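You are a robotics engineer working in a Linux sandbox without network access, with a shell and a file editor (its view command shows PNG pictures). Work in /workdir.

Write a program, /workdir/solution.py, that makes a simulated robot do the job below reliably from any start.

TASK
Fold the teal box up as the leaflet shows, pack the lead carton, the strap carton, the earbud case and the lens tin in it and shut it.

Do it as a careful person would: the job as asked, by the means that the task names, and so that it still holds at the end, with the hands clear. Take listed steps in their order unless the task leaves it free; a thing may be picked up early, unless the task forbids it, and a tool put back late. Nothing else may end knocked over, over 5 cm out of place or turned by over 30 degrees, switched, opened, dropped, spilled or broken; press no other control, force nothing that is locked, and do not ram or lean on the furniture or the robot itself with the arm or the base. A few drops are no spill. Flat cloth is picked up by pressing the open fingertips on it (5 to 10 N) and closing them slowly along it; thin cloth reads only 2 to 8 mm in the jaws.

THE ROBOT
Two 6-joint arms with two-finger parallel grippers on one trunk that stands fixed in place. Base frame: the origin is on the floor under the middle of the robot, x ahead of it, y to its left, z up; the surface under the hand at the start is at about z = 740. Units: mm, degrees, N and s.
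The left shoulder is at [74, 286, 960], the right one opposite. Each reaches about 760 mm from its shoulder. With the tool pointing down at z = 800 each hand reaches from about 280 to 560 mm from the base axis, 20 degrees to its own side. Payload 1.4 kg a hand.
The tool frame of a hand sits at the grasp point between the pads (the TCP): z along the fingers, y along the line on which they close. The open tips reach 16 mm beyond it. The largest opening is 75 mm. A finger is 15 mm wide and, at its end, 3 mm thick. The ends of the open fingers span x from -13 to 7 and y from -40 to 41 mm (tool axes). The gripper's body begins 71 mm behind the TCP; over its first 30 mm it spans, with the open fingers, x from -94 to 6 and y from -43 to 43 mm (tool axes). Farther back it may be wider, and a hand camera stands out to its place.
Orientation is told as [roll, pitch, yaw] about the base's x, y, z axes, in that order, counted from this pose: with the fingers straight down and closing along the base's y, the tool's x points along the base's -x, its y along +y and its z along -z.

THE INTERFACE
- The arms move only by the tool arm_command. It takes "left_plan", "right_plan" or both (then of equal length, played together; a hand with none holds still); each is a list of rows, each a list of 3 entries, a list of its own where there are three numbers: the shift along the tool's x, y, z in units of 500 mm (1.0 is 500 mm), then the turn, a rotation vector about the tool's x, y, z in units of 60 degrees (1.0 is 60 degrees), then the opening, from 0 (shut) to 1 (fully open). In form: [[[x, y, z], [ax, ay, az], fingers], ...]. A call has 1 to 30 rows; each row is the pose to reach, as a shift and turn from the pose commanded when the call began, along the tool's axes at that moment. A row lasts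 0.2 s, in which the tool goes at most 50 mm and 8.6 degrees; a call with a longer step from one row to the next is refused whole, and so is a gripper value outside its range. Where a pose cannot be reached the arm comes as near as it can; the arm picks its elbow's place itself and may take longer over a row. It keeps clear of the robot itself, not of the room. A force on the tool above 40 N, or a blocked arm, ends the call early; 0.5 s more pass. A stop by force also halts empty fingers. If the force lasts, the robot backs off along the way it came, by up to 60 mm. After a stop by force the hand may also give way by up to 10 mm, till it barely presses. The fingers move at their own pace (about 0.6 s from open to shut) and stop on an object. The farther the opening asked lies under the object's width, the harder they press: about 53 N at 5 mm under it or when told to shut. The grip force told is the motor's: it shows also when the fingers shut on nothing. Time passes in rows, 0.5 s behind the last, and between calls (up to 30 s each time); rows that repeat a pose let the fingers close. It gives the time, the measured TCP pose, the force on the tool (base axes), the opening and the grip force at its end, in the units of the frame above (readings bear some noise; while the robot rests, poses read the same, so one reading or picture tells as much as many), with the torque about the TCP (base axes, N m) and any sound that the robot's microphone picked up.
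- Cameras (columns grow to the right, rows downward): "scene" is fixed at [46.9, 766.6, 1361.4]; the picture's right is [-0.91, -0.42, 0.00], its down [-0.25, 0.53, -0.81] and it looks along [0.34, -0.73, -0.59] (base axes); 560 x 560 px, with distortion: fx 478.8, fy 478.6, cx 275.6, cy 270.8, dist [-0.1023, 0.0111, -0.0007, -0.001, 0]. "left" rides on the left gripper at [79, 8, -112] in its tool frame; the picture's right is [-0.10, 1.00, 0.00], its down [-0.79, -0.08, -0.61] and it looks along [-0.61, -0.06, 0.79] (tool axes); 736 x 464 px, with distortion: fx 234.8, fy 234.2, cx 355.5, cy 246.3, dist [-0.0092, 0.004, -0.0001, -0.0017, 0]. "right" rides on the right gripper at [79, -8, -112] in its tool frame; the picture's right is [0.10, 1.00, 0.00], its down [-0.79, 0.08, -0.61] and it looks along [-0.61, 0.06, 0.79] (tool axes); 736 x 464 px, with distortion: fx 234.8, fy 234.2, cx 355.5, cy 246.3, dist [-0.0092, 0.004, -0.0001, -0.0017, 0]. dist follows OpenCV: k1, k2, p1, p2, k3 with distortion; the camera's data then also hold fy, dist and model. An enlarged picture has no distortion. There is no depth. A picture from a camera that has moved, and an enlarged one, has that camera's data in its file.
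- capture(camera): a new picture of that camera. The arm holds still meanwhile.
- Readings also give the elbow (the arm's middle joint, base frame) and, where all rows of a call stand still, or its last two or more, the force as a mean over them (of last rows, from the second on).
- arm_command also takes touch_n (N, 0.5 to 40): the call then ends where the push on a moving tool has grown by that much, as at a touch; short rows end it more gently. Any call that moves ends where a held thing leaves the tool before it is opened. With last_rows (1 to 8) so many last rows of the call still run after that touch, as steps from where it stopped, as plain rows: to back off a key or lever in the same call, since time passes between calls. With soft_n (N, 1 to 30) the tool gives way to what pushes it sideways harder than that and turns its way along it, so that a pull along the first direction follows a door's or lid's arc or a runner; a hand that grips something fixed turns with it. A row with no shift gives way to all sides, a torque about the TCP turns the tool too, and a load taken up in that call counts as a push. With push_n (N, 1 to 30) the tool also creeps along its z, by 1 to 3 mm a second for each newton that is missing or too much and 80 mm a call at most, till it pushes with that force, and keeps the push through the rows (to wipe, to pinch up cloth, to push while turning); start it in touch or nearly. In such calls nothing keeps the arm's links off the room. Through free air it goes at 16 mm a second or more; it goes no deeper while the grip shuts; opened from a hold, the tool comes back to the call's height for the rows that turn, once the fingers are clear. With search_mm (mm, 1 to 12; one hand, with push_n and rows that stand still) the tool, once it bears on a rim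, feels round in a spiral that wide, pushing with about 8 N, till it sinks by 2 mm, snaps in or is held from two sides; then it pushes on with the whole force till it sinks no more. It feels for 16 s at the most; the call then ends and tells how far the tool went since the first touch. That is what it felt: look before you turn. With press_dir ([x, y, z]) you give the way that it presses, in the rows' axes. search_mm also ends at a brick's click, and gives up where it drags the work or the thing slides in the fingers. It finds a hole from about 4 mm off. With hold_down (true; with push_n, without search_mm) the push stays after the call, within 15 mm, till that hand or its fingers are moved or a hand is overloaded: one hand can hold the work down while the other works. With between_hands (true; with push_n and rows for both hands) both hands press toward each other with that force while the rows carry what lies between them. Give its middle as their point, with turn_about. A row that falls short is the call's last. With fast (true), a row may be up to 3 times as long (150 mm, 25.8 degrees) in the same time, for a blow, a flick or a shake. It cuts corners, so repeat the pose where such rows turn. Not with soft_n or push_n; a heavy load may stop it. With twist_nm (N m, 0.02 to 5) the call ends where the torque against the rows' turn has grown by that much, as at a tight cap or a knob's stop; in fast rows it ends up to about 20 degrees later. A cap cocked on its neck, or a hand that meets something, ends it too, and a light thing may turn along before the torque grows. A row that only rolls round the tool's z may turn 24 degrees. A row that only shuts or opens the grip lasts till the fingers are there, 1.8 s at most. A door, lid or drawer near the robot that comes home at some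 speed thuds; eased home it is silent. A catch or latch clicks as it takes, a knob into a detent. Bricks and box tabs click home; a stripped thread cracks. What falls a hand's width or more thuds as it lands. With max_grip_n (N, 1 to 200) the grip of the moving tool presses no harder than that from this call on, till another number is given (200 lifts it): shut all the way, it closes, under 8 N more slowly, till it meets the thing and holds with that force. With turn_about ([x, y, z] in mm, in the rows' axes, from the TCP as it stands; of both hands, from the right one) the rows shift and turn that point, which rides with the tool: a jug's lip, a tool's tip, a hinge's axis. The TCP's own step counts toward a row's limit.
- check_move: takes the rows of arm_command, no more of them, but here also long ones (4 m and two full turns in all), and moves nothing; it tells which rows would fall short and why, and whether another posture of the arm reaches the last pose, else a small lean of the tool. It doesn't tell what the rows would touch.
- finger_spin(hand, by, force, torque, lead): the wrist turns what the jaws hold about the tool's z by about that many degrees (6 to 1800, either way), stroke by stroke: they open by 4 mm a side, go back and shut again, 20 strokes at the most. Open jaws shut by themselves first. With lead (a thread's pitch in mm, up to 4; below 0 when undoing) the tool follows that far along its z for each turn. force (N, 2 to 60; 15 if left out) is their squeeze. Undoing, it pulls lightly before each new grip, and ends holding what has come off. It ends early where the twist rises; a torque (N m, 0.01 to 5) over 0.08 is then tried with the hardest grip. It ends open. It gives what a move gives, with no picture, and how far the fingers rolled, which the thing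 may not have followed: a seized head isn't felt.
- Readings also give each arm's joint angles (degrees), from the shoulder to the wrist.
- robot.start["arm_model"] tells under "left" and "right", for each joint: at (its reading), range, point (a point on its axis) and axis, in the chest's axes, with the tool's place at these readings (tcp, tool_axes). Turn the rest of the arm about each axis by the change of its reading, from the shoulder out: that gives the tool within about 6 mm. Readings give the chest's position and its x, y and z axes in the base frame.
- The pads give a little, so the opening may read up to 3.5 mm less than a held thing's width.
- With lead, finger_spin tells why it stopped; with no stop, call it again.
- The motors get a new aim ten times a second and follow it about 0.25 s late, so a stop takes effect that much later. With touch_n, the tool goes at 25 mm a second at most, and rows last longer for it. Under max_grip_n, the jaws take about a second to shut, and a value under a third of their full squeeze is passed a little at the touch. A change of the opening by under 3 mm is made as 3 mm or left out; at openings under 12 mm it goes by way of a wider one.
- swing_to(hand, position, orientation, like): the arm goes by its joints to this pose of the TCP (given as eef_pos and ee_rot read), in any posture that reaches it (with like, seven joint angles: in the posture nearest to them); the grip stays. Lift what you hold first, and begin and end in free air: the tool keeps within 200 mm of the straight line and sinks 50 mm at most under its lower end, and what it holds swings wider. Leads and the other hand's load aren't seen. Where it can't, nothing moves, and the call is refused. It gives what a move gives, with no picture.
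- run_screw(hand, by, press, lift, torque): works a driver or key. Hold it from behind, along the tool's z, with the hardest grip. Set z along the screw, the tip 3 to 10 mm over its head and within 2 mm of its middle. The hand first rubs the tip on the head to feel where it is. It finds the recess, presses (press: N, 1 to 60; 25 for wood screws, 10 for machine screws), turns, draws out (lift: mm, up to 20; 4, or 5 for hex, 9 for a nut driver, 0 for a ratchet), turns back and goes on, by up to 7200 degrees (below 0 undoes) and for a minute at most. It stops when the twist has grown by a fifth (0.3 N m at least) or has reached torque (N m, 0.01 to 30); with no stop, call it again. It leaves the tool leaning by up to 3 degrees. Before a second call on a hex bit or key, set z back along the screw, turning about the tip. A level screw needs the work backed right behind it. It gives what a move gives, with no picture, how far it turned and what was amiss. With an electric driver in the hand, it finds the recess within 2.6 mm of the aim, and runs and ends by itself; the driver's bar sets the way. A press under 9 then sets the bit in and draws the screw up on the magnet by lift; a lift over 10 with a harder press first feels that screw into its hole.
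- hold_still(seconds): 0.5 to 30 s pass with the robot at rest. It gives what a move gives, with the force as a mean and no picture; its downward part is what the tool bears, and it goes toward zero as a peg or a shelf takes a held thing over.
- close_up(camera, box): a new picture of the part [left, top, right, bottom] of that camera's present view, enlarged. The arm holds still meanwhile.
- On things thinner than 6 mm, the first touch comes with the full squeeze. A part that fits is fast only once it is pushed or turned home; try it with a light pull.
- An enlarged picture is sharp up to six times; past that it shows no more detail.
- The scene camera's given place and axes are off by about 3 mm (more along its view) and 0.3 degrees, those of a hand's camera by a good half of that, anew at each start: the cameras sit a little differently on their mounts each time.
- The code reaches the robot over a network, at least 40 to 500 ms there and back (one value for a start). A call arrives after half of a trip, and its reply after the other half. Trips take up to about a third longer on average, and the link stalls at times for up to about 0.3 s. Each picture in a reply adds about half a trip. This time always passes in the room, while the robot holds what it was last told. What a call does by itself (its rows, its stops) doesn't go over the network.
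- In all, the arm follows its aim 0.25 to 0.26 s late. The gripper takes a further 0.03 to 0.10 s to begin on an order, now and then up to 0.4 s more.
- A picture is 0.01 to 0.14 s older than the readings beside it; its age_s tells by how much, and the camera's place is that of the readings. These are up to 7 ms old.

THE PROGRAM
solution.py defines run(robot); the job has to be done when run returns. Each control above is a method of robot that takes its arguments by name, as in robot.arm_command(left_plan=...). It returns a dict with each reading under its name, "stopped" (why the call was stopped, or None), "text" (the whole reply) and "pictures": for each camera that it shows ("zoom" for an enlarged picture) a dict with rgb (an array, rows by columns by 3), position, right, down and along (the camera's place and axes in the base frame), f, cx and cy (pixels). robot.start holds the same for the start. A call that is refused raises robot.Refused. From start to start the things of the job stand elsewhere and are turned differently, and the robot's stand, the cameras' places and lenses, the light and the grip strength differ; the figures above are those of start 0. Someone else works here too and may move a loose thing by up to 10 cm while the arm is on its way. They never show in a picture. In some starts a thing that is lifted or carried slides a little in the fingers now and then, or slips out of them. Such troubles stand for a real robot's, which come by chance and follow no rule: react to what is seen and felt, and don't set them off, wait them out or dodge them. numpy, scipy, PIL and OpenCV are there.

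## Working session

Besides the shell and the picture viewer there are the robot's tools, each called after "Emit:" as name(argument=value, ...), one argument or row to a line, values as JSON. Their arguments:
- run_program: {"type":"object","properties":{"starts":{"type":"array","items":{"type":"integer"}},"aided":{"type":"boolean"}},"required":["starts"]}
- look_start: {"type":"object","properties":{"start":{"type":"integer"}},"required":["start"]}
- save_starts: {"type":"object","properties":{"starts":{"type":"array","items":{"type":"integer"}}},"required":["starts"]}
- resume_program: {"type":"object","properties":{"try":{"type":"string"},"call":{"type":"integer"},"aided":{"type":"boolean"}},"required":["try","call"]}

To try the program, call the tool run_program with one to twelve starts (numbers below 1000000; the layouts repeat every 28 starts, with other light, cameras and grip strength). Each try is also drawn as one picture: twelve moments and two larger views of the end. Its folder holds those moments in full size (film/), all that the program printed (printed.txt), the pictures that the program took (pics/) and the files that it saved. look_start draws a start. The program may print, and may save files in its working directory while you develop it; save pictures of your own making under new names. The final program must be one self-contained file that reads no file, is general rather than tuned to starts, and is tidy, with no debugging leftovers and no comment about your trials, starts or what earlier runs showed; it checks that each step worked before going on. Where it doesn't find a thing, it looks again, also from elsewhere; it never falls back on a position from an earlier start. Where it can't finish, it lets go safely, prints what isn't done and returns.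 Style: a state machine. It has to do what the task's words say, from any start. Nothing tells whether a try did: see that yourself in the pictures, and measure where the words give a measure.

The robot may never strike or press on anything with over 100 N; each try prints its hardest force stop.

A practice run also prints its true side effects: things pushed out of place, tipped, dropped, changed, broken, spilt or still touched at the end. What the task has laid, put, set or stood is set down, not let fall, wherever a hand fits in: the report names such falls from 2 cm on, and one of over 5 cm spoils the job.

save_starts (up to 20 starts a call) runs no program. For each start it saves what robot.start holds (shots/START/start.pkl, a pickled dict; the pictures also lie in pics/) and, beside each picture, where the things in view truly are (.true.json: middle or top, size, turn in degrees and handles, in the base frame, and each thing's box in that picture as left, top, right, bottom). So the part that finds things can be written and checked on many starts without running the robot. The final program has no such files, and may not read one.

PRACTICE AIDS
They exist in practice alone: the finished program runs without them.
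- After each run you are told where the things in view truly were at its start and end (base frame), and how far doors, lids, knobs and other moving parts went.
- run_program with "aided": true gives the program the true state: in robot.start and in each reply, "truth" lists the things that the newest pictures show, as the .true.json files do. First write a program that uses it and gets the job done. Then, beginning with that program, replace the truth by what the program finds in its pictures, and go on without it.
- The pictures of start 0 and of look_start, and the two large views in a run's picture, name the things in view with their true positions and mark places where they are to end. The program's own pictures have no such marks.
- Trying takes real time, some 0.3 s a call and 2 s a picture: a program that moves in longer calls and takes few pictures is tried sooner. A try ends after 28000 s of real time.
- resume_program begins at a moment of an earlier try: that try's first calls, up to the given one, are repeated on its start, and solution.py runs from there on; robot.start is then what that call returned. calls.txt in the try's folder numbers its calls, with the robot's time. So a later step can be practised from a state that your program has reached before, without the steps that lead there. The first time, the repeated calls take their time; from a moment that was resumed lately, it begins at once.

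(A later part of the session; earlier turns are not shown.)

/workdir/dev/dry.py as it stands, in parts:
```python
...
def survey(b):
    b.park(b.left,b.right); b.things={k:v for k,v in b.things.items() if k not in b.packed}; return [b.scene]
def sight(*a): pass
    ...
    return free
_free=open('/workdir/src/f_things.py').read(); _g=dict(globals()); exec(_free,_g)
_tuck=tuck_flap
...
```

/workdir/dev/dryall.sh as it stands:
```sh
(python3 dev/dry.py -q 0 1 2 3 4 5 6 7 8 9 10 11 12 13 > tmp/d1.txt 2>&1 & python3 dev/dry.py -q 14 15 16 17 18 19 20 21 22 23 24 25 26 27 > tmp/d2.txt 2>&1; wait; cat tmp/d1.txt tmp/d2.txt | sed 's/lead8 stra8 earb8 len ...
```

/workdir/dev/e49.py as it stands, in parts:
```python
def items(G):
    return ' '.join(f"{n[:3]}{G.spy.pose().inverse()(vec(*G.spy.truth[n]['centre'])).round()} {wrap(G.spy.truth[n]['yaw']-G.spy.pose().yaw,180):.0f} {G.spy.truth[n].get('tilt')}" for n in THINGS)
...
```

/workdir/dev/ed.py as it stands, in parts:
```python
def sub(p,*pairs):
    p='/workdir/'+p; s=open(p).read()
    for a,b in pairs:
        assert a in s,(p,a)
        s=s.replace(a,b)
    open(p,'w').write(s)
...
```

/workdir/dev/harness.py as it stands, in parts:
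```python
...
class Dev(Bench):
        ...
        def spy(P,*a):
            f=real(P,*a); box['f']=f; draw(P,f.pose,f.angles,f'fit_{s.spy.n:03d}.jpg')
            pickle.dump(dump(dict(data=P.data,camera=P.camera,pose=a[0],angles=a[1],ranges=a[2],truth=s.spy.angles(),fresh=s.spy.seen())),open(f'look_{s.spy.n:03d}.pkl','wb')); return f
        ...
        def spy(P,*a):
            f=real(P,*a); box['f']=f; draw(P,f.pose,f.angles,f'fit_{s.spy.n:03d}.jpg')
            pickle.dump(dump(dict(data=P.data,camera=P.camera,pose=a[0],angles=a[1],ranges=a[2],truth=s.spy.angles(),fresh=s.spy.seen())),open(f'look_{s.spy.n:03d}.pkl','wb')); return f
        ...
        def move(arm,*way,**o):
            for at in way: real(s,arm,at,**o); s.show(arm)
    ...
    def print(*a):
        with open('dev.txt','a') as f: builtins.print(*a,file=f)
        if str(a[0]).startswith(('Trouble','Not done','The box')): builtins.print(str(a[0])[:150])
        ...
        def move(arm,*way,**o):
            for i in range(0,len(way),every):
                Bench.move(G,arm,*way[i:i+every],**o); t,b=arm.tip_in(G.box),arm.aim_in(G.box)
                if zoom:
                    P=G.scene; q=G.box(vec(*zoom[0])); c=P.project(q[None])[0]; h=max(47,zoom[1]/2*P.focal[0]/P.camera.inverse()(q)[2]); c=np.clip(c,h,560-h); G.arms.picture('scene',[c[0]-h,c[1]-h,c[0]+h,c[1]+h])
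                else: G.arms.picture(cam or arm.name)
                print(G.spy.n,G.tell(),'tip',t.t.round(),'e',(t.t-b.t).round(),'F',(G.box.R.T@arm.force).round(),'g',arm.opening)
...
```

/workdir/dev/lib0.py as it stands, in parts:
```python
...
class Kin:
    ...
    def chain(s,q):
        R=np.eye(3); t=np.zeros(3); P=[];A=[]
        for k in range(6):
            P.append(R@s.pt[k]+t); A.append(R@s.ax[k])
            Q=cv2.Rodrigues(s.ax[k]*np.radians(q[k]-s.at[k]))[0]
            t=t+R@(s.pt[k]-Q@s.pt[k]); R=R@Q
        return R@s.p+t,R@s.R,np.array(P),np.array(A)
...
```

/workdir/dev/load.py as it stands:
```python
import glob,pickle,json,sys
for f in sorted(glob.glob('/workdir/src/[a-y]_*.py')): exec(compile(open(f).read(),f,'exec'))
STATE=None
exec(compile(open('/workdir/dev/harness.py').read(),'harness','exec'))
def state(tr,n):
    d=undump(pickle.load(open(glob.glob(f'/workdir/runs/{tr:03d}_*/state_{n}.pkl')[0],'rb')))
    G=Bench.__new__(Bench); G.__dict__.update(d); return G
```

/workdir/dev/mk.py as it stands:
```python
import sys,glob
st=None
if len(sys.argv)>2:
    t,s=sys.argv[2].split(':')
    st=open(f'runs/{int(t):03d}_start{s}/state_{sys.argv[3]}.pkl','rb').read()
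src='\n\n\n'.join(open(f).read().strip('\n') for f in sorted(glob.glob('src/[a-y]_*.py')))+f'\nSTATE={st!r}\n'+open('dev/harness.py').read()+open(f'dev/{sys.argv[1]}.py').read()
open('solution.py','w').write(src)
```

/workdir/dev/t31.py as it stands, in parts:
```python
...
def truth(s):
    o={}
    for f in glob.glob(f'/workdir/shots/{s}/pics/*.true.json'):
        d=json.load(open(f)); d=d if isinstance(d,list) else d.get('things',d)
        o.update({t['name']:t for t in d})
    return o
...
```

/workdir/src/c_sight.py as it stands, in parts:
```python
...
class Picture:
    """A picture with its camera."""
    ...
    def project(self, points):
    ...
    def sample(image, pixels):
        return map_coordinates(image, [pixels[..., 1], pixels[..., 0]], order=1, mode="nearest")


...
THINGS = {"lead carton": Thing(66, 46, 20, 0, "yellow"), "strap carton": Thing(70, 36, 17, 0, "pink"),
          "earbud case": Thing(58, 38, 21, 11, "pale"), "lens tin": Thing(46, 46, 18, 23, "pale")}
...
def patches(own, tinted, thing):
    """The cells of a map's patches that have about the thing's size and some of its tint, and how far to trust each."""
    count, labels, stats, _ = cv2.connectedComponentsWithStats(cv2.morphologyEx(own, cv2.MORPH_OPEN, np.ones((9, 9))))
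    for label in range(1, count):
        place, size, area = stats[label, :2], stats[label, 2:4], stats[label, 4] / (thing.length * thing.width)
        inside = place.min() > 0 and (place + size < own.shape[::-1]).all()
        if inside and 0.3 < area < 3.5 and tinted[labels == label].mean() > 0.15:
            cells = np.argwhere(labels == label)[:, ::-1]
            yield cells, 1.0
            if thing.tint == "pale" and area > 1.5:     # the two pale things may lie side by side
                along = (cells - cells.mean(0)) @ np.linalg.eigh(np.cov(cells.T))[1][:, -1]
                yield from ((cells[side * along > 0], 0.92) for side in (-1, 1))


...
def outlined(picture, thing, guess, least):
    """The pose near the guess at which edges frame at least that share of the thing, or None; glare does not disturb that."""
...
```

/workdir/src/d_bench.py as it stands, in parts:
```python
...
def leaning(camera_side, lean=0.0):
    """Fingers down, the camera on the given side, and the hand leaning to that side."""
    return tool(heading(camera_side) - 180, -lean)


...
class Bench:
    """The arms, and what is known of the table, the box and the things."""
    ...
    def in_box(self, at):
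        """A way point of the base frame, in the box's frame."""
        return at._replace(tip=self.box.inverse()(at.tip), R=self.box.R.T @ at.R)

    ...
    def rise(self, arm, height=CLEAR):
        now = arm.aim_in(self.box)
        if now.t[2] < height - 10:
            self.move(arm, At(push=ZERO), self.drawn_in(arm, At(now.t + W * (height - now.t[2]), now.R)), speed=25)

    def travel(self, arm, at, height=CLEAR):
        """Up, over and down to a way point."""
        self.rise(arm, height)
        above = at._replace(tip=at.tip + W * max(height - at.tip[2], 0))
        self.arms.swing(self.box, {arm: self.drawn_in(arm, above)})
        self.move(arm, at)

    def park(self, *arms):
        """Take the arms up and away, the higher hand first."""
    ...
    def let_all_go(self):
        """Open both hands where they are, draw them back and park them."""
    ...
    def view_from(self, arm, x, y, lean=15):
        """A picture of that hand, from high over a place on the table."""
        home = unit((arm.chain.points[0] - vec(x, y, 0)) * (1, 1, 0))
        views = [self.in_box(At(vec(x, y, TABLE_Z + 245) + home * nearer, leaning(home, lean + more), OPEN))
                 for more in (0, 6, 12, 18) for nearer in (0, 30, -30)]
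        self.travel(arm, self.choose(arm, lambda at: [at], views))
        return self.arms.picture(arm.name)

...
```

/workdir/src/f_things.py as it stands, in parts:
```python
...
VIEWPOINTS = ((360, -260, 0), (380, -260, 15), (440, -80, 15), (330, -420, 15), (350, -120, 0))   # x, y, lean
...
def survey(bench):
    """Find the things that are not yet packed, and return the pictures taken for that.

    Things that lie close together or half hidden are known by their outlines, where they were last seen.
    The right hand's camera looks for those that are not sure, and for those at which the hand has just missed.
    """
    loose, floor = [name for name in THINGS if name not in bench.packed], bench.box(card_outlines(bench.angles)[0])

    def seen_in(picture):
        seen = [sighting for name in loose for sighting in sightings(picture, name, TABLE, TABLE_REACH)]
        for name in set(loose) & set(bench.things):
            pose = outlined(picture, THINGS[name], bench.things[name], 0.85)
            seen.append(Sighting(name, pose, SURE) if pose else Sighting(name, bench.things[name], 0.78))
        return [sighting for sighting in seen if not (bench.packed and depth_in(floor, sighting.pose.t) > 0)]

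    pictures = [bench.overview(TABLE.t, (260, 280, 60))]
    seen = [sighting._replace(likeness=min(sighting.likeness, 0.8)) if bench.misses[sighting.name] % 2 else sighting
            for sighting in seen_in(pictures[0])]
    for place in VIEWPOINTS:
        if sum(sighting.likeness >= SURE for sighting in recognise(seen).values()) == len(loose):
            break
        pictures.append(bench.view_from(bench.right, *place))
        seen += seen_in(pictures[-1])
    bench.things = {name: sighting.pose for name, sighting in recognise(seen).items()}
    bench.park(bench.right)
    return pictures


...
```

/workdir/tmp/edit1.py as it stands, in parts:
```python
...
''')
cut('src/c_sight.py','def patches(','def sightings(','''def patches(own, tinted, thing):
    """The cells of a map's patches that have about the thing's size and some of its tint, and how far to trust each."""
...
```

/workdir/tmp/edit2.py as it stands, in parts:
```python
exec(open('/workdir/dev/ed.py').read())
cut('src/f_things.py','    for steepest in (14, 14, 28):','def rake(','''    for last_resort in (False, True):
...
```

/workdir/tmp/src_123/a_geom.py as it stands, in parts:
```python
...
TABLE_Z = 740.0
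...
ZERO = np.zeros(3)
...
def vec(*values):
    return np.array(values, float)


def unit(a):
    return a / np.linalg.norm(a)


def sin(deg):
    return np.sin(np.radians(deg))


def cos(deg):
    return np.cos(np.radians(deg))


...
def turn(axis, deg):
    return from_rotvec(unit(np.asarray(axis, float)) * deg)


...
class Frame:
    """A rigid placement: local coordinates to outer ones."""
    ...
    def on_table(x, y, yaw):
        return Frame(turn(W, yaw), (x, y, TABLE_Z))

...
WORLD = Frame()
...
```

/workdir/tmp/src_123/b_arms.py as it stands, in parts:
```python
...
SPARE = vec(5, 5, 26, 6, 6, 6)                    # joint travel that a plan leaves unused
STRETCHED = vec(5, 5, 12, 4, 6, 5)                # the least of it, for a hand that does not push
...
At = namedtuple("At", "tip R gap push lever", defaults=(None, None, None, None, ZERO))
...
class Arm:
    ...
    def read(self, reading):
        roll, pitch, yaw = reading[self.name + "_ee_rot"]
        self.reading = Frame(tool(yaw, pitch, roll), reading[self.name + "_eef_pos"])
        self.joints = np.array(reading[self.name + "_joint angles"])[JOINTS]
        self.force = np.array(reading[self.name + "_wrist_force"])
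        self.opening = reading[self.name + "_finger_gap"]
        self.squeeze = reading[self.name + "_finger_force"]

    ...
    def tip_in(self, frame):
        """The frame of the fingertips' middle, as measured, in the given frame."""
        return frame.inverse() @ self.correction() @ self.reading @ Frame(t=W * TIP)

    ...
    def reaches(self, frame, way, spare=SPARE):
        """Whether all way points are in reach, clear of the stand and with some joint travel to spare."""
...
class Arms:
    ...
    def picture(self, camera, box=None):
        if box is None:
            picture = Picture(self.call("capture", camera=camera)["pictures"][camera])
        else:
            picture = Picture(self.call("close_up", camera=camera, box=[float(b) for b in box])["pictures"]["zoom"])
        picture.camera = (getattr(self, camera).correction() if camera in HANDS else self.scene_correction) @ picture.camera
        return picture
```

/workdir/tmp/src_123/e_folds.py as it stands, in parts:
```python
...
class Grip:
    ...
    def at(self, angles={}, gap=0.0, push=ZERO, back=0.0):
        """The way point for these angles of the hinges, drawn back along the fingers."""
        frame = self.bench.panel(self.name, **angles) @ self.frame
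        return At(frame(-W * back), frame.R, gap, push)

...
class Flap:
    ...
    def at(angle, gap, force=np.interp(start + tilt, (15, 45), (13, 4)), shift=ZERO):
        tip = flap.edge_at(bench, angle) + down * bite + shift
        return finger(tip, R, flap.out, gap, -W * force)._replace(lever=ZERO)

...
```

```bash
cd /workdir && cat > tmp/edit3.py <<'E'
exec(open('/workdir/dev/ed.py').read())
sub('src/c_sight.py',("""                yield from ((cells[side * along > 0], 0.92) for side in (-1, 1))
""","""                neck = min(range(-16, 17), key=lambda cut: (np.abs(along - cut) < 2).sum())
                yield from ((cells[side * (along - neck) > 3], 0.92) for side in (-1, 1))
"""))
E
python3 tmp/edit3.py; python3 dev/t74.py 123:99:870 123:99:873 123:99:876 123:99:879 123:99:882 123:99:885 | cut -c1-190
```

```text
123:99:870 ['stra 0.98 420,-238', 'stra 0.98 420,-238', 'lead 0.96 343,-237', 'lead 0.96 343,-237', 'earb 0.91 552,-238', 'lens 0.90 495,-234', 'earb 0.80 502,-232', 'lens 0.80 716,-358', 'l
123:99:873 ['lead 0.92 359,-223', 'stra 0.92 439,-225', 'stra 0.92 439,-225', 'earb 0.89 576,-234', 'lens 0.89 515,-228', 'earb 0.83 519,-230', 'lead 0.79 358,-222', 'lens 0.72 583,-234', 'e
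123:99:876 ['stra 0.92 444,-221', 'stra 0.92 444,-221', 'lead 0.92 364,-218', 'earb 0.89 585,-228', 'lens 0.88 523,-222', 'earb 0.83 526,-224', 'lead 0.73 364,-218', 'lens 0.71 589,-228', 'l
123:99:879 ['earb 0.91 553,-212', 'lens 0.88 496,-207', 'earb 0.80 504,-207', 'lens 0.73 556,-212', 'lead 0.67 700,-425', 'lead 0.66 699,-412', 'earb 0.63 687,-328', 'earb 0.61 553,-212']
123:99:882 ['stra 0.95 458,-239', 'stra 0.95 458,-239', 'lead 0.90 376,-238', 'earb 0.90 605,-243', 'lens 0.88 538,-239', 'earb 0.86 543,-242', 'lead 0.84 377,-237', 'lens 0.70 613,-242', 'l
123:99:885 ['stra 0.94 422,-213', 'stra 0.94 422,-213', 'lead 0.93 344,-209', 'earb 0.90 554,-222', 'lens 0.88 496,-216', 'earb 0.82 499,-215', 'lens 0.74 557,-222', 'earb 0.74 771,-510', 'e
```

```bash
cd /workdir && python3 - <<'E'
exec(open('/workdir/dev/ed.py').read())
sub('src/c_sight.py',("> 3], 0.92)","> 3], 0.9)"))
sub('src/f_things.py',("bench.things[name], 0.78))","bench.things[name], 0.8))"),("min(sighting.likeness, 0.8))","min(sighting.likeness, 0.82))"))
E
cat dev/t72.py; (python3 dev/t71.py new3 0 & python3 dev/t71.py new3 1; wait); python3 dev/t72.py new2 new3 | tail -30
```

```text
import pickle,numpy as np,sys
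def L(t): return {**pickle.load(open(f'/workdir/tmp/rec_{t}_0.pkl','rb')),**pickle.load(open(f'/workdir/tmp/rec_{t}_1.pkl','rb'))}
a,b=L(sys.argv[1]),L(sys.argv[2])
for f in sorted(a):
    for n in ('lead carton','strap carton','earbud case','lens tin'):
        x,y=a[f].get(n),b[f].get(n)
        if (x is None)!=(y is None) or (x and (abs(x[0]-y[0])>.03 or np.hypot(x[1]-y[1],x[2]-y[2])>2)):
            print(f[14:],n,x and np.round(x,2),y and np.round(y,2))
print('low')
for f in sorted(b):
    print(f[14:],{n[:4]:round(v[0],2) for n,v in b[f].items() if v[0]<.88},[n[:4] for n in ('lead carton','strap carton','earbud case','lens tin') if n not in b[f]]) if len(b[f])<4 or min(v[0] for v in b[f].values())<.88 else None
98
103
119_start16/pics/608_zoom.png earbud case [   0.82  297.65 -291.81  122.5 ] [   0.88  300.94 -301.56  -10.  ]
low
113_start13/pics/266_zoom.png {} ['lead', 'stra', 'earb', 'lens']
113_start13/pics/279_zoom.png {} ['lead', 'stra', 'earb', 'lens']
113_start13/pics/282_zoom.png {} ['lead', 'stra', 'earb', 'lens']
114_start4/pics/413_zoom.png {'earb': np.float64(0.85), 'lens': np.float64(0.56)} ['lead', 'stra']
114_start4/pics/415_zoom.png {'earb': np.float64(0.85), 'lens': np.float64(0.68)} ['lead', 'stra']
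114_start4/pics/417_zoom.png {'earb': np.float64(0.85), 'lens': np.float64(0.67)} ['lead', 'stra']
114_start4/pics/425_zoom.png {'lens': np.float64(0.74)} ['lead', 'stra']
114_start4/pics/433_zoom.png {'earb': np.float64(0.85), 'lens': np.float64(0.74)} ['lead', 'stra']
118_start16/pics/1031_zoom.png {'lens': np.float64(0.83), 'lead': np.float64(0.72)} []
118_start16/pics/170_zoom.png {'lens': np.float64(0.83)} []
118_start17/pics/867_zoom.png {'lens': np.float64(0.74)} []
118_start23/pics/853_zoom.png {} ['earb']
119_start16/pics/604_zoom.png {'lens': np.float64(0.81)} ['lead', 'stra']
119_start16/pics/606_zoom.png {} ['lead', 'stra']
119_start16/pics/608_zoom.png {'earb': np.float64(0.88), 'stra': np.float64(0.6)} ['lead']
122_start20/pics/1019_zoom.png {'lead': np.float64(0.75)} []
122_start23/pics/715_zoom.png {'lead': np.float64(0.88)} []
122_start6/pics/770_zoom.png {} ['lead']
123_start100/pics/752_zoom.png {'stra': np.float64(0.71)} []
123_start103/pics/574_zoom.png {'stra': np.float64(0.83), 'lead': np.float64(0.74)} []
123_start104/pics/045_zoom.png {'stra': np.float64(0.57), 'lens': np.float64(0.57)} []
123_start104/pics/075_zoom.png {'stra': np.float64(0.57)} []
123_start105/pics/045_zoom.png {'stra': np.float64(0.75)} []
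123_start97/pics/546_zoom.png {'lead': np.float64(0.64), 'stra': np.float64(0.52)} []
123_start98/pics/288_zoom.png {'lens': np.float64(0.87)} []
123_start98/pics/749_zoom.png {'lens': np.float64(0.87)} []
123_start99/pics/1221_zoom.png {'lens': np.float64(0.88)} []
123_start99/pics/161_zoom.png {'lens': np.float64(0.87)} []
```

```bash
cd /workdir && cat > dev/t84.py <<'E'
exec(open('/workdir/dev/load.py').read())
import random
got=[]
def note(*a): got.append(a)
def pic(p):
    j=json.load(open(p[:-4]+'.json')); j['rgb']=cv2.imread(p)[...,::-1].copy(); return Picture(j)
R={**pickle.load(open('tmp/rec_new3_0.pkl','rb')),**pickle.load(open('tmp/rec_new3_1.pkl','rb'))}
random.seed(0); res={'true':[],'moved':[],'swap':[]}; import time; t=time.time()
for f in random.sample(sorted(R),40):
    P=pic(f)
    for n,(l,x,y,yaw) in R[f].items():
        if l<.88: continue
        def m(name,pose): outlined(P,THINGS[name],pose,.85); return got[-1][1] if got[-1][2]>30 else 0
        res['true'].append(m(n,Frame.on_table(x+3,y-3,yaw+3)))
        a=random.uniform(0,360); res['moved'].append(m(n,Frame.on_table(x+45*cos(a),y+45*sin(a),yaw)))
        if THINGS[n].tint=='pale': res['swap'].append(m('lens tin' if n!='lens tin' else 'earbud case',Frame.on_table(x,y,yaw)))
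for k,v in res.items(): print(k,len(v),np.percentile(v,[0,5,25,50,75,95,100]).round())
print((time.time()-t)/len(got))
class Fake: start=pickle.load(open('/workdir/shots/0/start.pkl','rb')); Refused=KeyError
G=Bench(Fake); rng=np.random.default_rng(0); G.arms.picture=lambda *a:None; C=Counter()
for k in range(60):
    for arm in (G.left,G.right): arm.chain.offsets=rng.normal(size=6)*2.2
    for arm,v in [(G.right,v) for v in VIEWPOINTS]+[(G.left,(340,160)),(G.right,(340,-90))]:
        G.travel=lambda arm,at:C.update([(v,round(float(np.degrees(np.arccos(-at.R[2,2])))))])
        try: G.view_from(arm,*v)
        except Trouble: C.update([(v,'none')])
print(sorted(C.items(),key=str))
E
python3 dev/t84.py; sh dev/dryall.sh | cut -c1-200
```

```text
true 154 [ 71.  76.  91.  95. 100. 100. 100.]
moved 154 [  0.   0.  26.  54.  73.  98. 100.]
swap 77 [41. 47. 54. 65. 69. 74. 77.]
0.11239680872335063
[(((330, -420, 15), 15), 60), (((340, -90), 15), 60), (((340, 160), 15), 60), (((350, -120, 0), 0), 12), (((350, -120, 0), 6), 48), (((360, -260, 0), 0), 38), (((360, -260, 0), 6), 22), (((380, -260, 15), 15), 60), (((440, -80, 15), 15), 60)]
0 ok edge 250 -450 1484 stra10 lead10 NFEI:1r FFEI:2r FTFW:1r LTFW:1r CTBW:1r .
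1 ok edge 244 -465 1463 stra10 lens10 NFEI:1r FFEI:2r FTFW:1r LTFW:1r CTBW:1r .
2 ok edge 265 -441 1526 earb10 lens20 RAKE-lead0(52, 0, 20.0)[-168.  -65.] lead10 NFEI:1r FFEI:2r FTFW:1r LTFW:1r CTBW:1r .
3 ok edge 247 -450 1557 lead10 stra10 earb10 NFEI:1r FFEI:2r FTFW:1r LTFW:1r CTBW:1r lead8 stra8 earb8 RAKE-lens0(29, -90, 0.0)[-160. -217.] lens28 lens14
4 ok edge 291 -450 1567 earb10 lead10 stra20 RAKE-lens0(52, 0, 20.0)[-140.  -54.] lens10 FFEI:2r FTFW:1r LTFW:1r CTBW:1r .
5 ok edge 246 -365 1522 stra10 earb20 lens28 NFEI:1r FFEI:2r FTFW:1r LTFW:1r CTBW:1r .
6 ok edge 353 -450 1517 stra10 earb10 TFSW:2l FFEI:2r lead14 stra8 earb8 lens28 lens14
7 ok edge 248 -441 1577 stra10 lens10 earb10 NFEI:1r FFEI:2r FTFW:1r LTFW:1r CTBW:1r .
8 ok edge 300 -450 1561 earb10 stra10 RAKE-lead0(60, 0, 20.0)[-127.  -47.] lead10 FFEI:2r FTFW:1r LTFW:1r CTBW:1r .
9 ok edge 297 -450 1494 stra10 FFEI:2r FTFW:1r LTFW:1r CTBW:1r lead14 stra8 RAKE-earb0(52, 0, 20.0)[-180.    2.] earb8 lens14
10 ok edge 302 -415 1496 lead10 RAKE-earb0(60, 0, 20.0)[-134.  -17.] earb10 FFEI:2r FTFW:1r LTFW:1r CTBW:1r .
11 ok edge 294 -391 1556 stra10 earb20 lens20 FFEI:2r FTFW:1r LTFW:1r CTBW:1r RAKE-lead0(52, 0, 20.0)[-173.  -48.] .
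12 ok edge 256 -450 1540 lens10 stra10 lead10 earb10 NFEI:1r FFEI:2r FTFW:1r LTFW:1r CTBW:1r .
13 ok edge 247 -365 1552 earb10 lead10 stra10 lens28 NFEI:1r FFEI:2r FTFW:1r LTFW:1r CTBW:1r .
14 ok edge 351 -450 1596 lead10 lens0 TFSW:2l FFEI:2r lead8 RAKE-stra0(52, 0, 20.0)[-150.    3.] stra8 RAKE-earb8(25, -90, 0.0)[-276.  -72.] RAKE-earb0(52, 0, 20.0)[-160.  -42.] earb8 lens14
15 ok edge 307 -291 1608 lead10 stra10 lens0 RAKE-earb0(29, -90, 0.0)[-187.  -56.] RAKE-earb0(60, 0, 20.0)[-114.  -37.] earb20 FFEI:2r FTFW:1r LTFW:1r CTBW:1r lead8 stra8 earb14 lens14
16 ok edge 243 -450 1606 lens10 lead10 earb10 RAKE-stra0(29, -90, 0.0)[-123. -170.] RAKE-stra0(60, 0, 20.0)[-112.  -43.] stra10 NFEI:1r FFEI:2r FTFW:1r LTFW:1r CTBW:1r .
17 ok edge 296 -450 1528 lead10 stra10 earb28 FFEI:2r FTFW:1r LTFW:1r CTBW:1r lead8 stra8 earb8 RAKE-lens0(52, 0, 20.0)[-161.  -36.] lens14
18 ok edge 154 -441 1470 NFEI:1r FFEI:2r FTFW:1r LTFW:1r CTBW:1r lead8 stra8 earb14 lens14
19 ok edge 281 -365 1610 lead10 lens20 RAKE-stra0(60, 0, 20.0)[-149.   16.] stra10 RAKE-earb0(52, 0, 20.0)[-135.  -65.] earb10 FFEI:2r FTFW:1r LTFW:1r CTBW:1r .
20 ok edge 204 -365 1516 lens10 stra10 lead10 earb-20 NFEI:1r FFEI:2r FTFW:1r LTFW:1r CTBW:1r .
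21 ok edge 196 -441 1478 stra10 lens10 earb10 NFEI:1r FFEI:2r FTFW:1r LTFW:1r CTBW:1r .
22 ok edge 247 -341 1550 lead10 lens10 stra28 earb28 NFEI:1r FFEI:2r FTFW:1r LTFW:1r CTBW:1r .
23 ok edge 278 -500 1484 FFEI:2r FTFW:1r LTFW:1r CTBW:1r lead14 stra8 RAKE-earb0(29, -90, 0.0)[-188.  -93.] RAKE-earb0(60, 0, 20.0)[-116.  -31.] earb8 lens14
24 ok edge 156 -291 1557 lens10 lead10 stra10 RAKE-earb0(60, 0, 20.0)[-94. -47.] earb10 NFEI:1r FFEI:2r FTFW:1r LTFW:1r CTBW:1r .
25 ok edge 346 -450 1560 earb10 TFSW:2l FFEI:2r CTBW:1r lead14 RAKE-stra0(29, -90, 0.0)[-235.  -48.] RAKE-stra0(60, 0, 20.0)[-150.   -4.] stra8 earb8 RAKE-lens0(52, 0, 20.0)[-179.   16.] lens14
26 ok edge 191 -491 1455 stra10 lens10 NFEI:1r FFEI:2r FTFW:1r LTFW:1r CTBW:1r .
27 ok edge 248 -441 1467 stra10 lens0 NFEI:1r FFEI:2r FTFW:1r LTFW:1r CTBW:1r .
```

```bash
cd /workdir && cat > dev/e63.py <<'E'
def run(robot):
    G=Dev(robot); arm=G.right; name='strap carton'; height=17
    def where():
        G.arms.picture('scene'); return vec(*G.spy.truth[name]['centre'])
    for k,(short,slope,push,gap,drag) in enumerate(((0,29,6,0,0),(0,29,3,0,0),(0,29,12,0,0),(0,29,6,0,4),(-26,29,6,0,0),(0,29,6,20,0))):
        survey(G); p0=where(); start=G.things[name].t
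        shoulder = arm.chain.points[0] * (1, 1, 0) + W * TABLE_Z; outward = unit(start - shoulder)
        R = leaning(-outward, 0) @ turn(V, slope - 90) @ turn(W, -90)
        top = start - outward * short + W * (height + 2+gap/2*cos(slope)); pull=-outward*40
        try:
            G.travel(arm,G.in_box(At(top - outward * 50 + W * 60, R, gap)))
            G.arms.move(WORLD,{arm:[At(top - outward * 15 + W * 25, R)]}); sight(G,arm,name)
            top = G.things[name].t - outward * short + W * (height + 2+gap/2*cos(slope))
            G.arms.move(WORLD,{arm:[At(top + W * 12, R), At(top, R),At(push=-W*push)]},speed=8)
            def zoom():
                P=G.scene; c=P.project(start[None])[0]; G.arms.picture('scene',[c[0]-47,c[1]-47,c[0]+47,c[1]+47])
                print('  ',G.spy.n,(vec(*G.spy.truth[name]['centre'])-p0).round(),'tip-top',(arm.tip_in(WORLD).t-top).round(),'F',arm.force)
            zoom()
            G.arms.move(WORLD,{arm:[At(push=-W*push-outward*drag),At(top+pull,R)]},speed=8); zoom()
            G.arms.move(WORLD,{arm:[At(push=ZERO)]},speed=8)
            G.rise(arm,80); G.park(arm)
        except Trouble as t: print(t); G.let_all_go()
        print(k,(short,slope,push,gap,drag),(where()-p0).round())
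E
python3 dev/mk.py e63 127:100 111; grep -n "^11[0-9] " runs/127_start100/calls.txt
```

```text
110:110 259.9 s capture
111:111 277.9 s arm_command
112:112 278.3 s close_up
113:113 286.6 s arm_command
114:114 288.1 s arm_command
115:115 288.4 s capture
116:116 290.3 s arm_command
117:117 290.6 s capture
118:118 296.6 s arm_command
119:119 298.5 s arm_command
```

Emit:
resume_program(
  try="127_start100",
  call=111,
  aided=true,
)

```text
start 100: the program ran to its end; ended at 513 s after 106 calls; force stops 0; side effects: none; picture: runs/128_start100/film.png
truly, at the start (base frame, mm): teal box middle [389.0, 210.0, 742.0], turned 11.0 degrees; lead carton middle [424.0, -203.0, 750.0], turned 160.0 degrees; teal box inside top [389.0, 212.0, 743.0], turned 11.0 degrees; strap carton middle [587.0, 56.0, 748.0], turned -97.0 degrees; earbud case middle [383.0, -83.0, 750.0], turned 99.0 degrees; lens tin middle [317.0, -201.0, 749.0], turned -45.0 degrees; teal box left side middle [268.0, 186.0, 742.0], turned to -0.0 degrees (shut 90.0, open 0.0); teal box back wall middle [369.0, 311.0, 742.0], turned to -0.1 degrees (shut 90.0, open 0.0); teal box left back ear middle [248.0, 286.0, 742.0], turned to -0.0 degrees (shut 90.0, open 0.0); teal box front wall middle [409.0, 109.0, 742.0], turned to 0.0 degrees (shut 90.0, open 0.0); teal box left front ear middle [289.0, 85.0, 742.0], turned to -0.0 degrees (shut 90.0, open 0.0); teal box wall top middle [415.0, 79.0, 742.0], turned to -0.0 degrees (shut 90.0, open 0.0); teal box right side middle [510.0, 234.0, 742.0], turned to -0.0 degrees (shut 90.0, open 0.0); teal box inner wall middle [421.0, 50.0, 742.0], turned to 0.0 degrees (shut 90.0, open 0.0); yellow lead middle [387.0, -435.0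, 742.0]; teal box lid middle [349.0, 407.0, 741.0], turned to 0.1 degrees (shut 90.0, open 0.0)
truly, at the end (base frame, mm): teal box middle [386.0, 210.0, 742.0], turned 11.0 degrees; lead carton middle [295.0, -314.0, 750.0], turned -179.0 degrees; teal box inside top [386.0, 211.0, 743.0], turned 11.0 degrees; strap carton middle [566.0, 82.0, 758.0], turned -76.0 degrees; earbud case middle [349.0, -243.0, 750.0], turned -1.0 degrees; lens tin middle [287.0, -244.0, 749.0], turned 45.0 degrees
truly, parts that move: teal box left side turns from 90 (shut) to 0 (open) degrees: -0 at the start, -0 to -0 on the way, -0 at the end; teal box back wall turns from 90 (shut) to 0 (open) degrees: -0.1 at the start, -0.1 to -0 on the way, -0 at the end; teal box left back ear turns from 90 (shut) to 0 (open) degrees: -0 at the start, -0 to -0 on the way, -0 at the end; teal box front wall turns from 90 (shut) to 0 (open) degrees: 0 at the start, 0 to 0 on the way, 0 at the end; teal box left front ear turns from 90 (shut) to 0 (open) degrees: -0 at the start, -0 to -0 on the way, 0 at the end; teal box wall top turns from 90 (shut) to 0 (open) degrees: -0 at the start, -0 to -0 on the way, -0 at the end; teal box right side turns from 90 (shut) to 0 (open) degrees: -0 at the start, -0 to -0 on the way, -0 at the end; teal box inner wall turns from 90 (shut) to 0 (open) degrees: 0 at the start, 0 to 0 on the way, -0 at the end
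, 3, 0, 0) [-8. -7.  0.]
     sight 99.6 100.0 -0.2 2.2 0.0
     sight 98.6 99.9 -13.0 15.0 0.0
     sight 91.5 100.0 1.2 1.8 -1.0
     sight 87.8 100.0 0.0 2.2 20.0
     seen earb 0.99 lead 0.97 stra 0.97 lens 0.96
     seen earb 0.99 lead 0.97 stra 0.97 lens 0.96
     sight 100.0 99.9 3.0 -6.0 1.0
a move ended early: stopped in row 11 (right hand): the arm was blocked (hand on something outside); the commanded pose is now the measured one
2 (0, 29, 12, 0, 0) [-3. -3.  0.]
     sight 99.8 100.0 0.0 2.2 -1.5
     sight 98.7 100.0 -6.5 9.5 -1.0
     sight 92.0 100.0 -1.8 1.8 6.0
     sight 88.1 100.0 0.0 1.8 13.5
     seen earb 0.99 lead 0.97 stra 0.97 lens 0.96
     seen earb 0.99 lead 0.97 stra 0.97 lens 0.96
     sight 99.9 100.0 3.8 -6.8 -3.0
   166 [0. 0. 0.] tip-top [-1.  2. -0.] F [-5.3 -2.9  8.2]
   168 [-42.   5.   9.] tip-top [-46. -27. -18.] F [-0.7 -1.   7.3]
3 (0, 29, 6, 0, 4) [-11.  16.  10.]
     sight 99.7 100.0 0.0 2.0 -1.0
     sight 57.7 39.4 -0.5 -11.5 8.0
     sight 92.0 100.0 -1.8 1.8 6.5
     sight 88.1 99.9 -2.0 1.0 27.0
     seen earb 0.99 lead 0.97 lens 0.96 stra 0.80
     sight 100.0 60.0 -9.0 2.0 -4.0
     sight 50.8 96.5 1.8 21.8 -16.5
     sight 98.2 100.0 -8.0 0.0 -5.5
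     sight 100.0 100.0 -4.0 7.0 -12.0
     seen earb 0.99 lens 0.98 lead 0.97 stra 0.83
     sight 43.9 30.4 -6.0 1.0 0.0
     sight 57.3 62.3 30.0 8.0 15.0
     sight 99.2 100.0 -7.0 -1.0 -2.5
     sight 48.9 51.4 13.0 -4.0 4.5
     seen earb 0.99 lens 0.98 lead 0.97 stra 0.83
     sight 0.0 0.0 -22.0 -22.0 -12.0
     sight 61.2 56.1 28.0 4.0 20.0
     sight 8.2 0.0 6.0 16.0 8.0
     sight 0.0 0.0 -22.0 -22.0 -12.0
     seen earb 0.99 lens 0.98 lead 0.97 stra 0.87
     seen earb 0.99 lens 0.98 lead 0.97 stra 0.87
     sight 63.2 66.9 -8.8 7.0 -3.5
a move ended early: stopped in row 8 (right hand): the arm was blocked (hand on something outside); the commanded pose is now the measured one
4 (-26, 29, 6, 0, 0) [-35. -32.   0.]
     sight 99.8 100.0 0.0 2.0 0.0
     sight 36.9 0.0 19.5 16.2 -15.0
     sight 91.8 100.0 -2.5 1.8 7.5
     sight 88.8 100.0 6.8 -1.2 16.0
     seen earb 0.99 lens 0.96 lead 0.96 stra 0.80
     sight 100.0 58.5 -8.0 2.0 0.0
     sight 55.4 10.9 18.0 -19.0 -0.5
     sight 97.6 100.0 -9.0 0.0 -3.5
     sight 100.0 100.0 0.0 0.0 -12.0
     seen earb 0.99 lens 0.98 lead 0.96 stra 0.86
     seen earb 0.99 lens 0.98 lead 0.96 stra 0.86
     sight 59.9 70.4 -10.0 16.0 4.5
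the strap carton is no longer where it was
5 (0, 29, 6, 20, 0) [0. 0. 0.]
```

```bash
cd /workdir && grep -v "sight\|seen" runs/128_start100/printed.txt | head -12; ls runs/128_start100/pics | grep zoom.png | tr '\n' ' '; python3 - <<'E'
import cv2,numpy as np,glob,json
fs=[f for f in sorted(glob.glob('/workdir/runs/128_start100/pics/*zoom.png')) if json.load(open(f[:-4]+'.json'))['f']>2000]
ims=[cv2.resize(cv2.imread(f),(400,400)) for f in fs[:8]]
while len(ims)%4: ims.append(ims[0]*0)
cv2.imwrite('/workdir/tmp/a.png',np.vstack([np.hstack(ims[i:i+4]) for i in range(0,len(ims),4)]))
E
```

```text
   119 [0. 0. 0.] tip-top [-2.  2.  0.] F [-5.  -2.9  7.3]
   121 [-6. -6.  1.] tip-top [-32. -21.   0.] F [4.8 4.3 4.2]
0 (0, 29, 6, 0, 0) [-6. -6.  0.]
   135 [0. 0. 0.] tip-top [-1.  2.  1.] F [-5.8 -3.4  4.4]
   137 [-8. -7.  0.] tip-top [-31. -21.   1.] F [3.6 3.9 1. ]
1 (0, 29, 3, 0, 0) [-8. -7.  0.]
a move ended early: stopped in row 11 (right hand): the arm was blocked (hand on something outside); the commanded pose is now the measured one
2 (0, 29, 12, 0, 0) [-3. -3.  0.]
   166 [0. 0. 0.] tip-top [-1.  2. -0.] F [-5.3 -2.9  8.2]
   168 [-42.   5.   9.] tip-top [-46. -27. -18.] F [-0.7 -1.   7.3]
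3 (0, 29, 6, 0, 4) [-11.  16.  10.]
a move ended early: stopped in row 8 (right hand): the arm was blocked (hand on something outside); the commanded pose is now the measured one
143_zoom.png 150_zoom.png 153_zoom.png 159_zoom.png 167_zoom.png 170_zoom.png 176_zoom.png 192_zoom.png 200_zoom.png 202_zoom.png 210_zoom.png 236_zoom.png 
```

View /workdir/tmp/a.png

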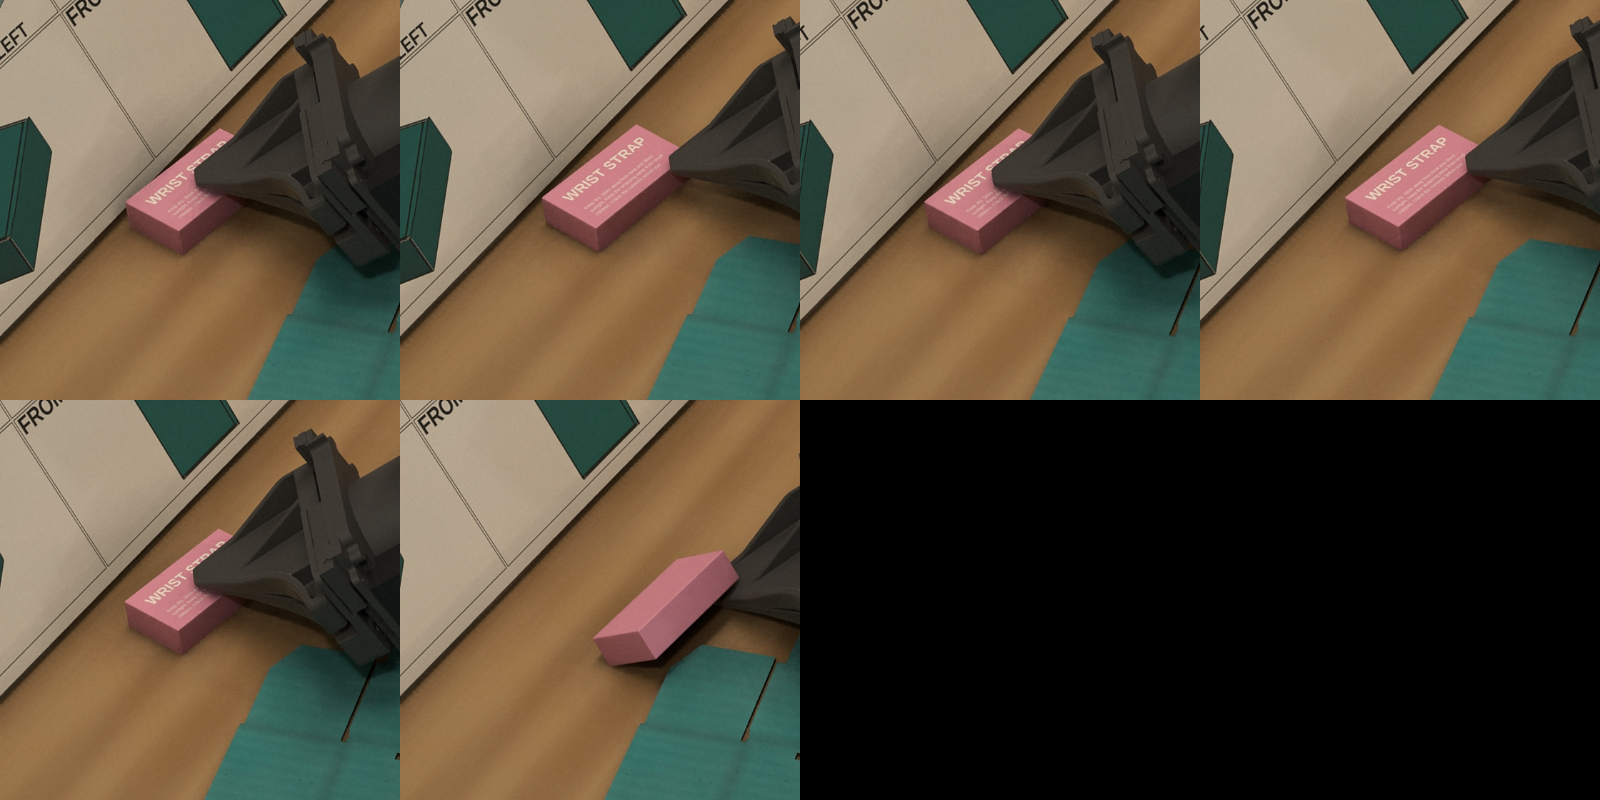

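```bash
cd /workdir && cat > dev/t85.py <<'E'
exec(open('/workdir/dev/load.py').read())
G=state(127,111); arm=G.right; sh=arm.chain.points[0]*(1,1,0)+W*TABLE_Z; out=unit(vec(513,342,0))
for slope,roll in ((60,0),(52,0),(46,0),(41,0),(37,0),(29,-90),(25,-90),(21,-90)):
    R=leaning(-out,0)@turn(V,slope-90)@turn(W,roll); o=[]
    for sp in (SPARE,STRETCHED):
        o.append(max(r for r in range(450,720,3) if arm.reaches(WORLD,[At(sh+out*r+W*21,R)],sp)))
    print(slope,roll,o,'camera z',(R@vec(79,0,-128))[2].round()+21)
exec(open('/workdir/dev/t31.py').read().split("if __name__")[0]) if 0 else None
import json
ds=[]
for s in range(28):
    T={t['name']:t for t in json.load(open(glob.glob(f'shots/{s}/pics/*scene.true.json')[0]))} if isinstance(json.load(open(glob.glob(f'shots/{s}/pics/*scene.true.json')[0])),list) else None
    if T: ds+=[(round(np.hypot(*(vec(*T[n]['centre'][:2])-sh[:2]))),s) for n in THINGS if n in T]
print(sorted(ds)[::-1][:20])
E
python3 dev/t85.py
```

```text
60 0 [591, 609] camera z 92.0
52 0 [624, 642] camera z 73.0
46 0 [648, 666] camera z 58.0
41 0 [666, 684] camera z 45.0
37 0 [681, 699] camera z 35.0
29 -90 [717, 717] camera z 83.0
25 -90 [717, 717] camera z 75.0
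21 -90 [717, 717] camera z 67.0
[]
```

```bash
cd /workdir && ls && ls src dev && wc -l src/* && cat dev/e63.py
```

```text
dev
pics
runs
shots
solution.py
src
start0
tmp
dev:
bench_looks.py
build.py
cal1.py
cal2.py
cal3.py
dry.py
dryall.sh
e1.py
e10.py
e11.py
e12.py
e13.py
e14.py
e15.py
e16.py
e17.py
e18.py
e19.py
e2.py
e20.py
e21.py
e22.py
e23.py
e24.py
e25.py
e26.py
e27.py
e28.py
e29.py
e3.py
e30.py
e31.py
e32.py
e33.py
e34.py
e35.py
e36.py
e37.py
e38.py
e39.py
e4.py
e40.py
e41.py
e42.py
e43.py
e44.py
e45.py
e46.py
e47.py
e48.py
e49.py
e5.py
e50.py
e51.py
e52.py
e53.py
e54.py
e55.py
e56.py
e57.py
e58.py
e59.py
e6.py
e60.py
e61.py
e62.py
e63.py
e7.py
e8.py
e9.py
ed.py
ev.py
fit0.py
fits.py
full.py
harness.py
l.sh
lib0.py
lib1.py
lid0.py
load.py
mk.py
model0.py
o.py
out.py
p1.py
p2.py
p3.py
p4.py
part.py
pics.py
rect.py
sheet.py
sum.py
t1.py
t10.py
t11.py
t12.py
t13.py
t14.py
t15.py
t16.py
t17.py
t18.py
t19.py
t2.py
t20.py
t21.py
t22.py
t23.py
t24.py
t25.py
t3.py
t30.py
t31.py
t32.py
t33.py
t34.py
t35.py
t36.py
t37.py
t38.py
t39.py
t4.py
t40.py
t41.py
t42.py
t43.py
t44.py
t45.py
t46.py
t47.py
t48.py
t49.py
t5.py
t50.py
t51.py
t52.py
t53.py
t54.py
t57.py
t58.py
t6.py
t60.py
t61.py
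t62.py
t63.py
t64.py
t65.py
t7.py
t70.py
t71.py
t72.py
t73.py
t74.py
t75.py
t76.py
t77.py
t78.py
t79.py
t8.py
t80.py
t81.py
t82.py
t83.py
t84.py
t85.py
t9.py
top.py
tops.py
v.py

src:
a_geom.py
b_arms.py
c_sight.py
d_bench.py
e_folds.py
f_things.py
g_shut.py
h_job.py
   119 src/a_geom.py
   296 src/b_arms.py
   486 src/c_sight.py
   284 src/d_bench.py
   631 src/e_folds.py
   268 src/f_things.py
   111 src/g_shut.py
   107 src/h_job.py
  2302 total
def run(robot):
    G=Dev(robot); arm=G.right; name='strap carton'; height=17
    def where():
        G.arms.picture('scene'); return vec(*G.spy.truth[name]['centre'])
    for k,(short,slope,push,gap,drag) in enumerate(((0,29,6,0,0),(0,29,3,0,0),(0,29,12,0,0),(0,29,6,0,4),(-26,29,6,0,0),(0,29,6,20,0))):
        survey(G); p0=where(); start=G.things[name].t
        shoulder = arm.chain.points[0] * (1, 1, 0) + W * TABLE_Z; outward = unit(start - shoulder)
        R = leaning(-outward, 0) @ turn(V, slope - 90) @ turn(W, -90)
        top = start - outward * short + W * (height + 2+gap/2*cos(slope)); pull=-outward*40
        try:
            G.travel(arm,G.in_box(At(top - outward * 50 + W * 60, R, gap)))
            G.arms.move(WORLD,{arm:[At(top - outward * 15 + W * 25, R)]}); sight(G,arm,name)
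            top = G.things[name].t - outward * short + W * (height + 2+gap/2*cos(slope))
            G.arms.move(WORLD,{arm:[At(top + W * 12, R), At(top, R),At(push=-W*push)]},speed=8)
            def zoom():
                P=G.scene; c=P.project(start[None])[0]; G.arms.picture('scene',[c[0]-47,c[1]-47,c[0]+47,c[1]+47])
                print('  ',G.spy.n,(vec(*G.spy.truth[name]['centre'])-p0).round(),'tip-top',(arm.tip_in(WORLD).t-top).round(),'F',arm.force)
            zoom()
            G.arms.move(WORLD,{arm:[At(push=-W*push-outward*drag),At(top+pull,R)]},speed=8); zoom()
            G.arms.move(WORLD,{arm:[At(push=ZERO)]},speed=8)
            G.rise(arm,80); G.park(arm)
        except Trouble as t: print(t); G.let_all_go()
        print(k,(short,slope,push,gap,drag),(where()-p0).round())
```

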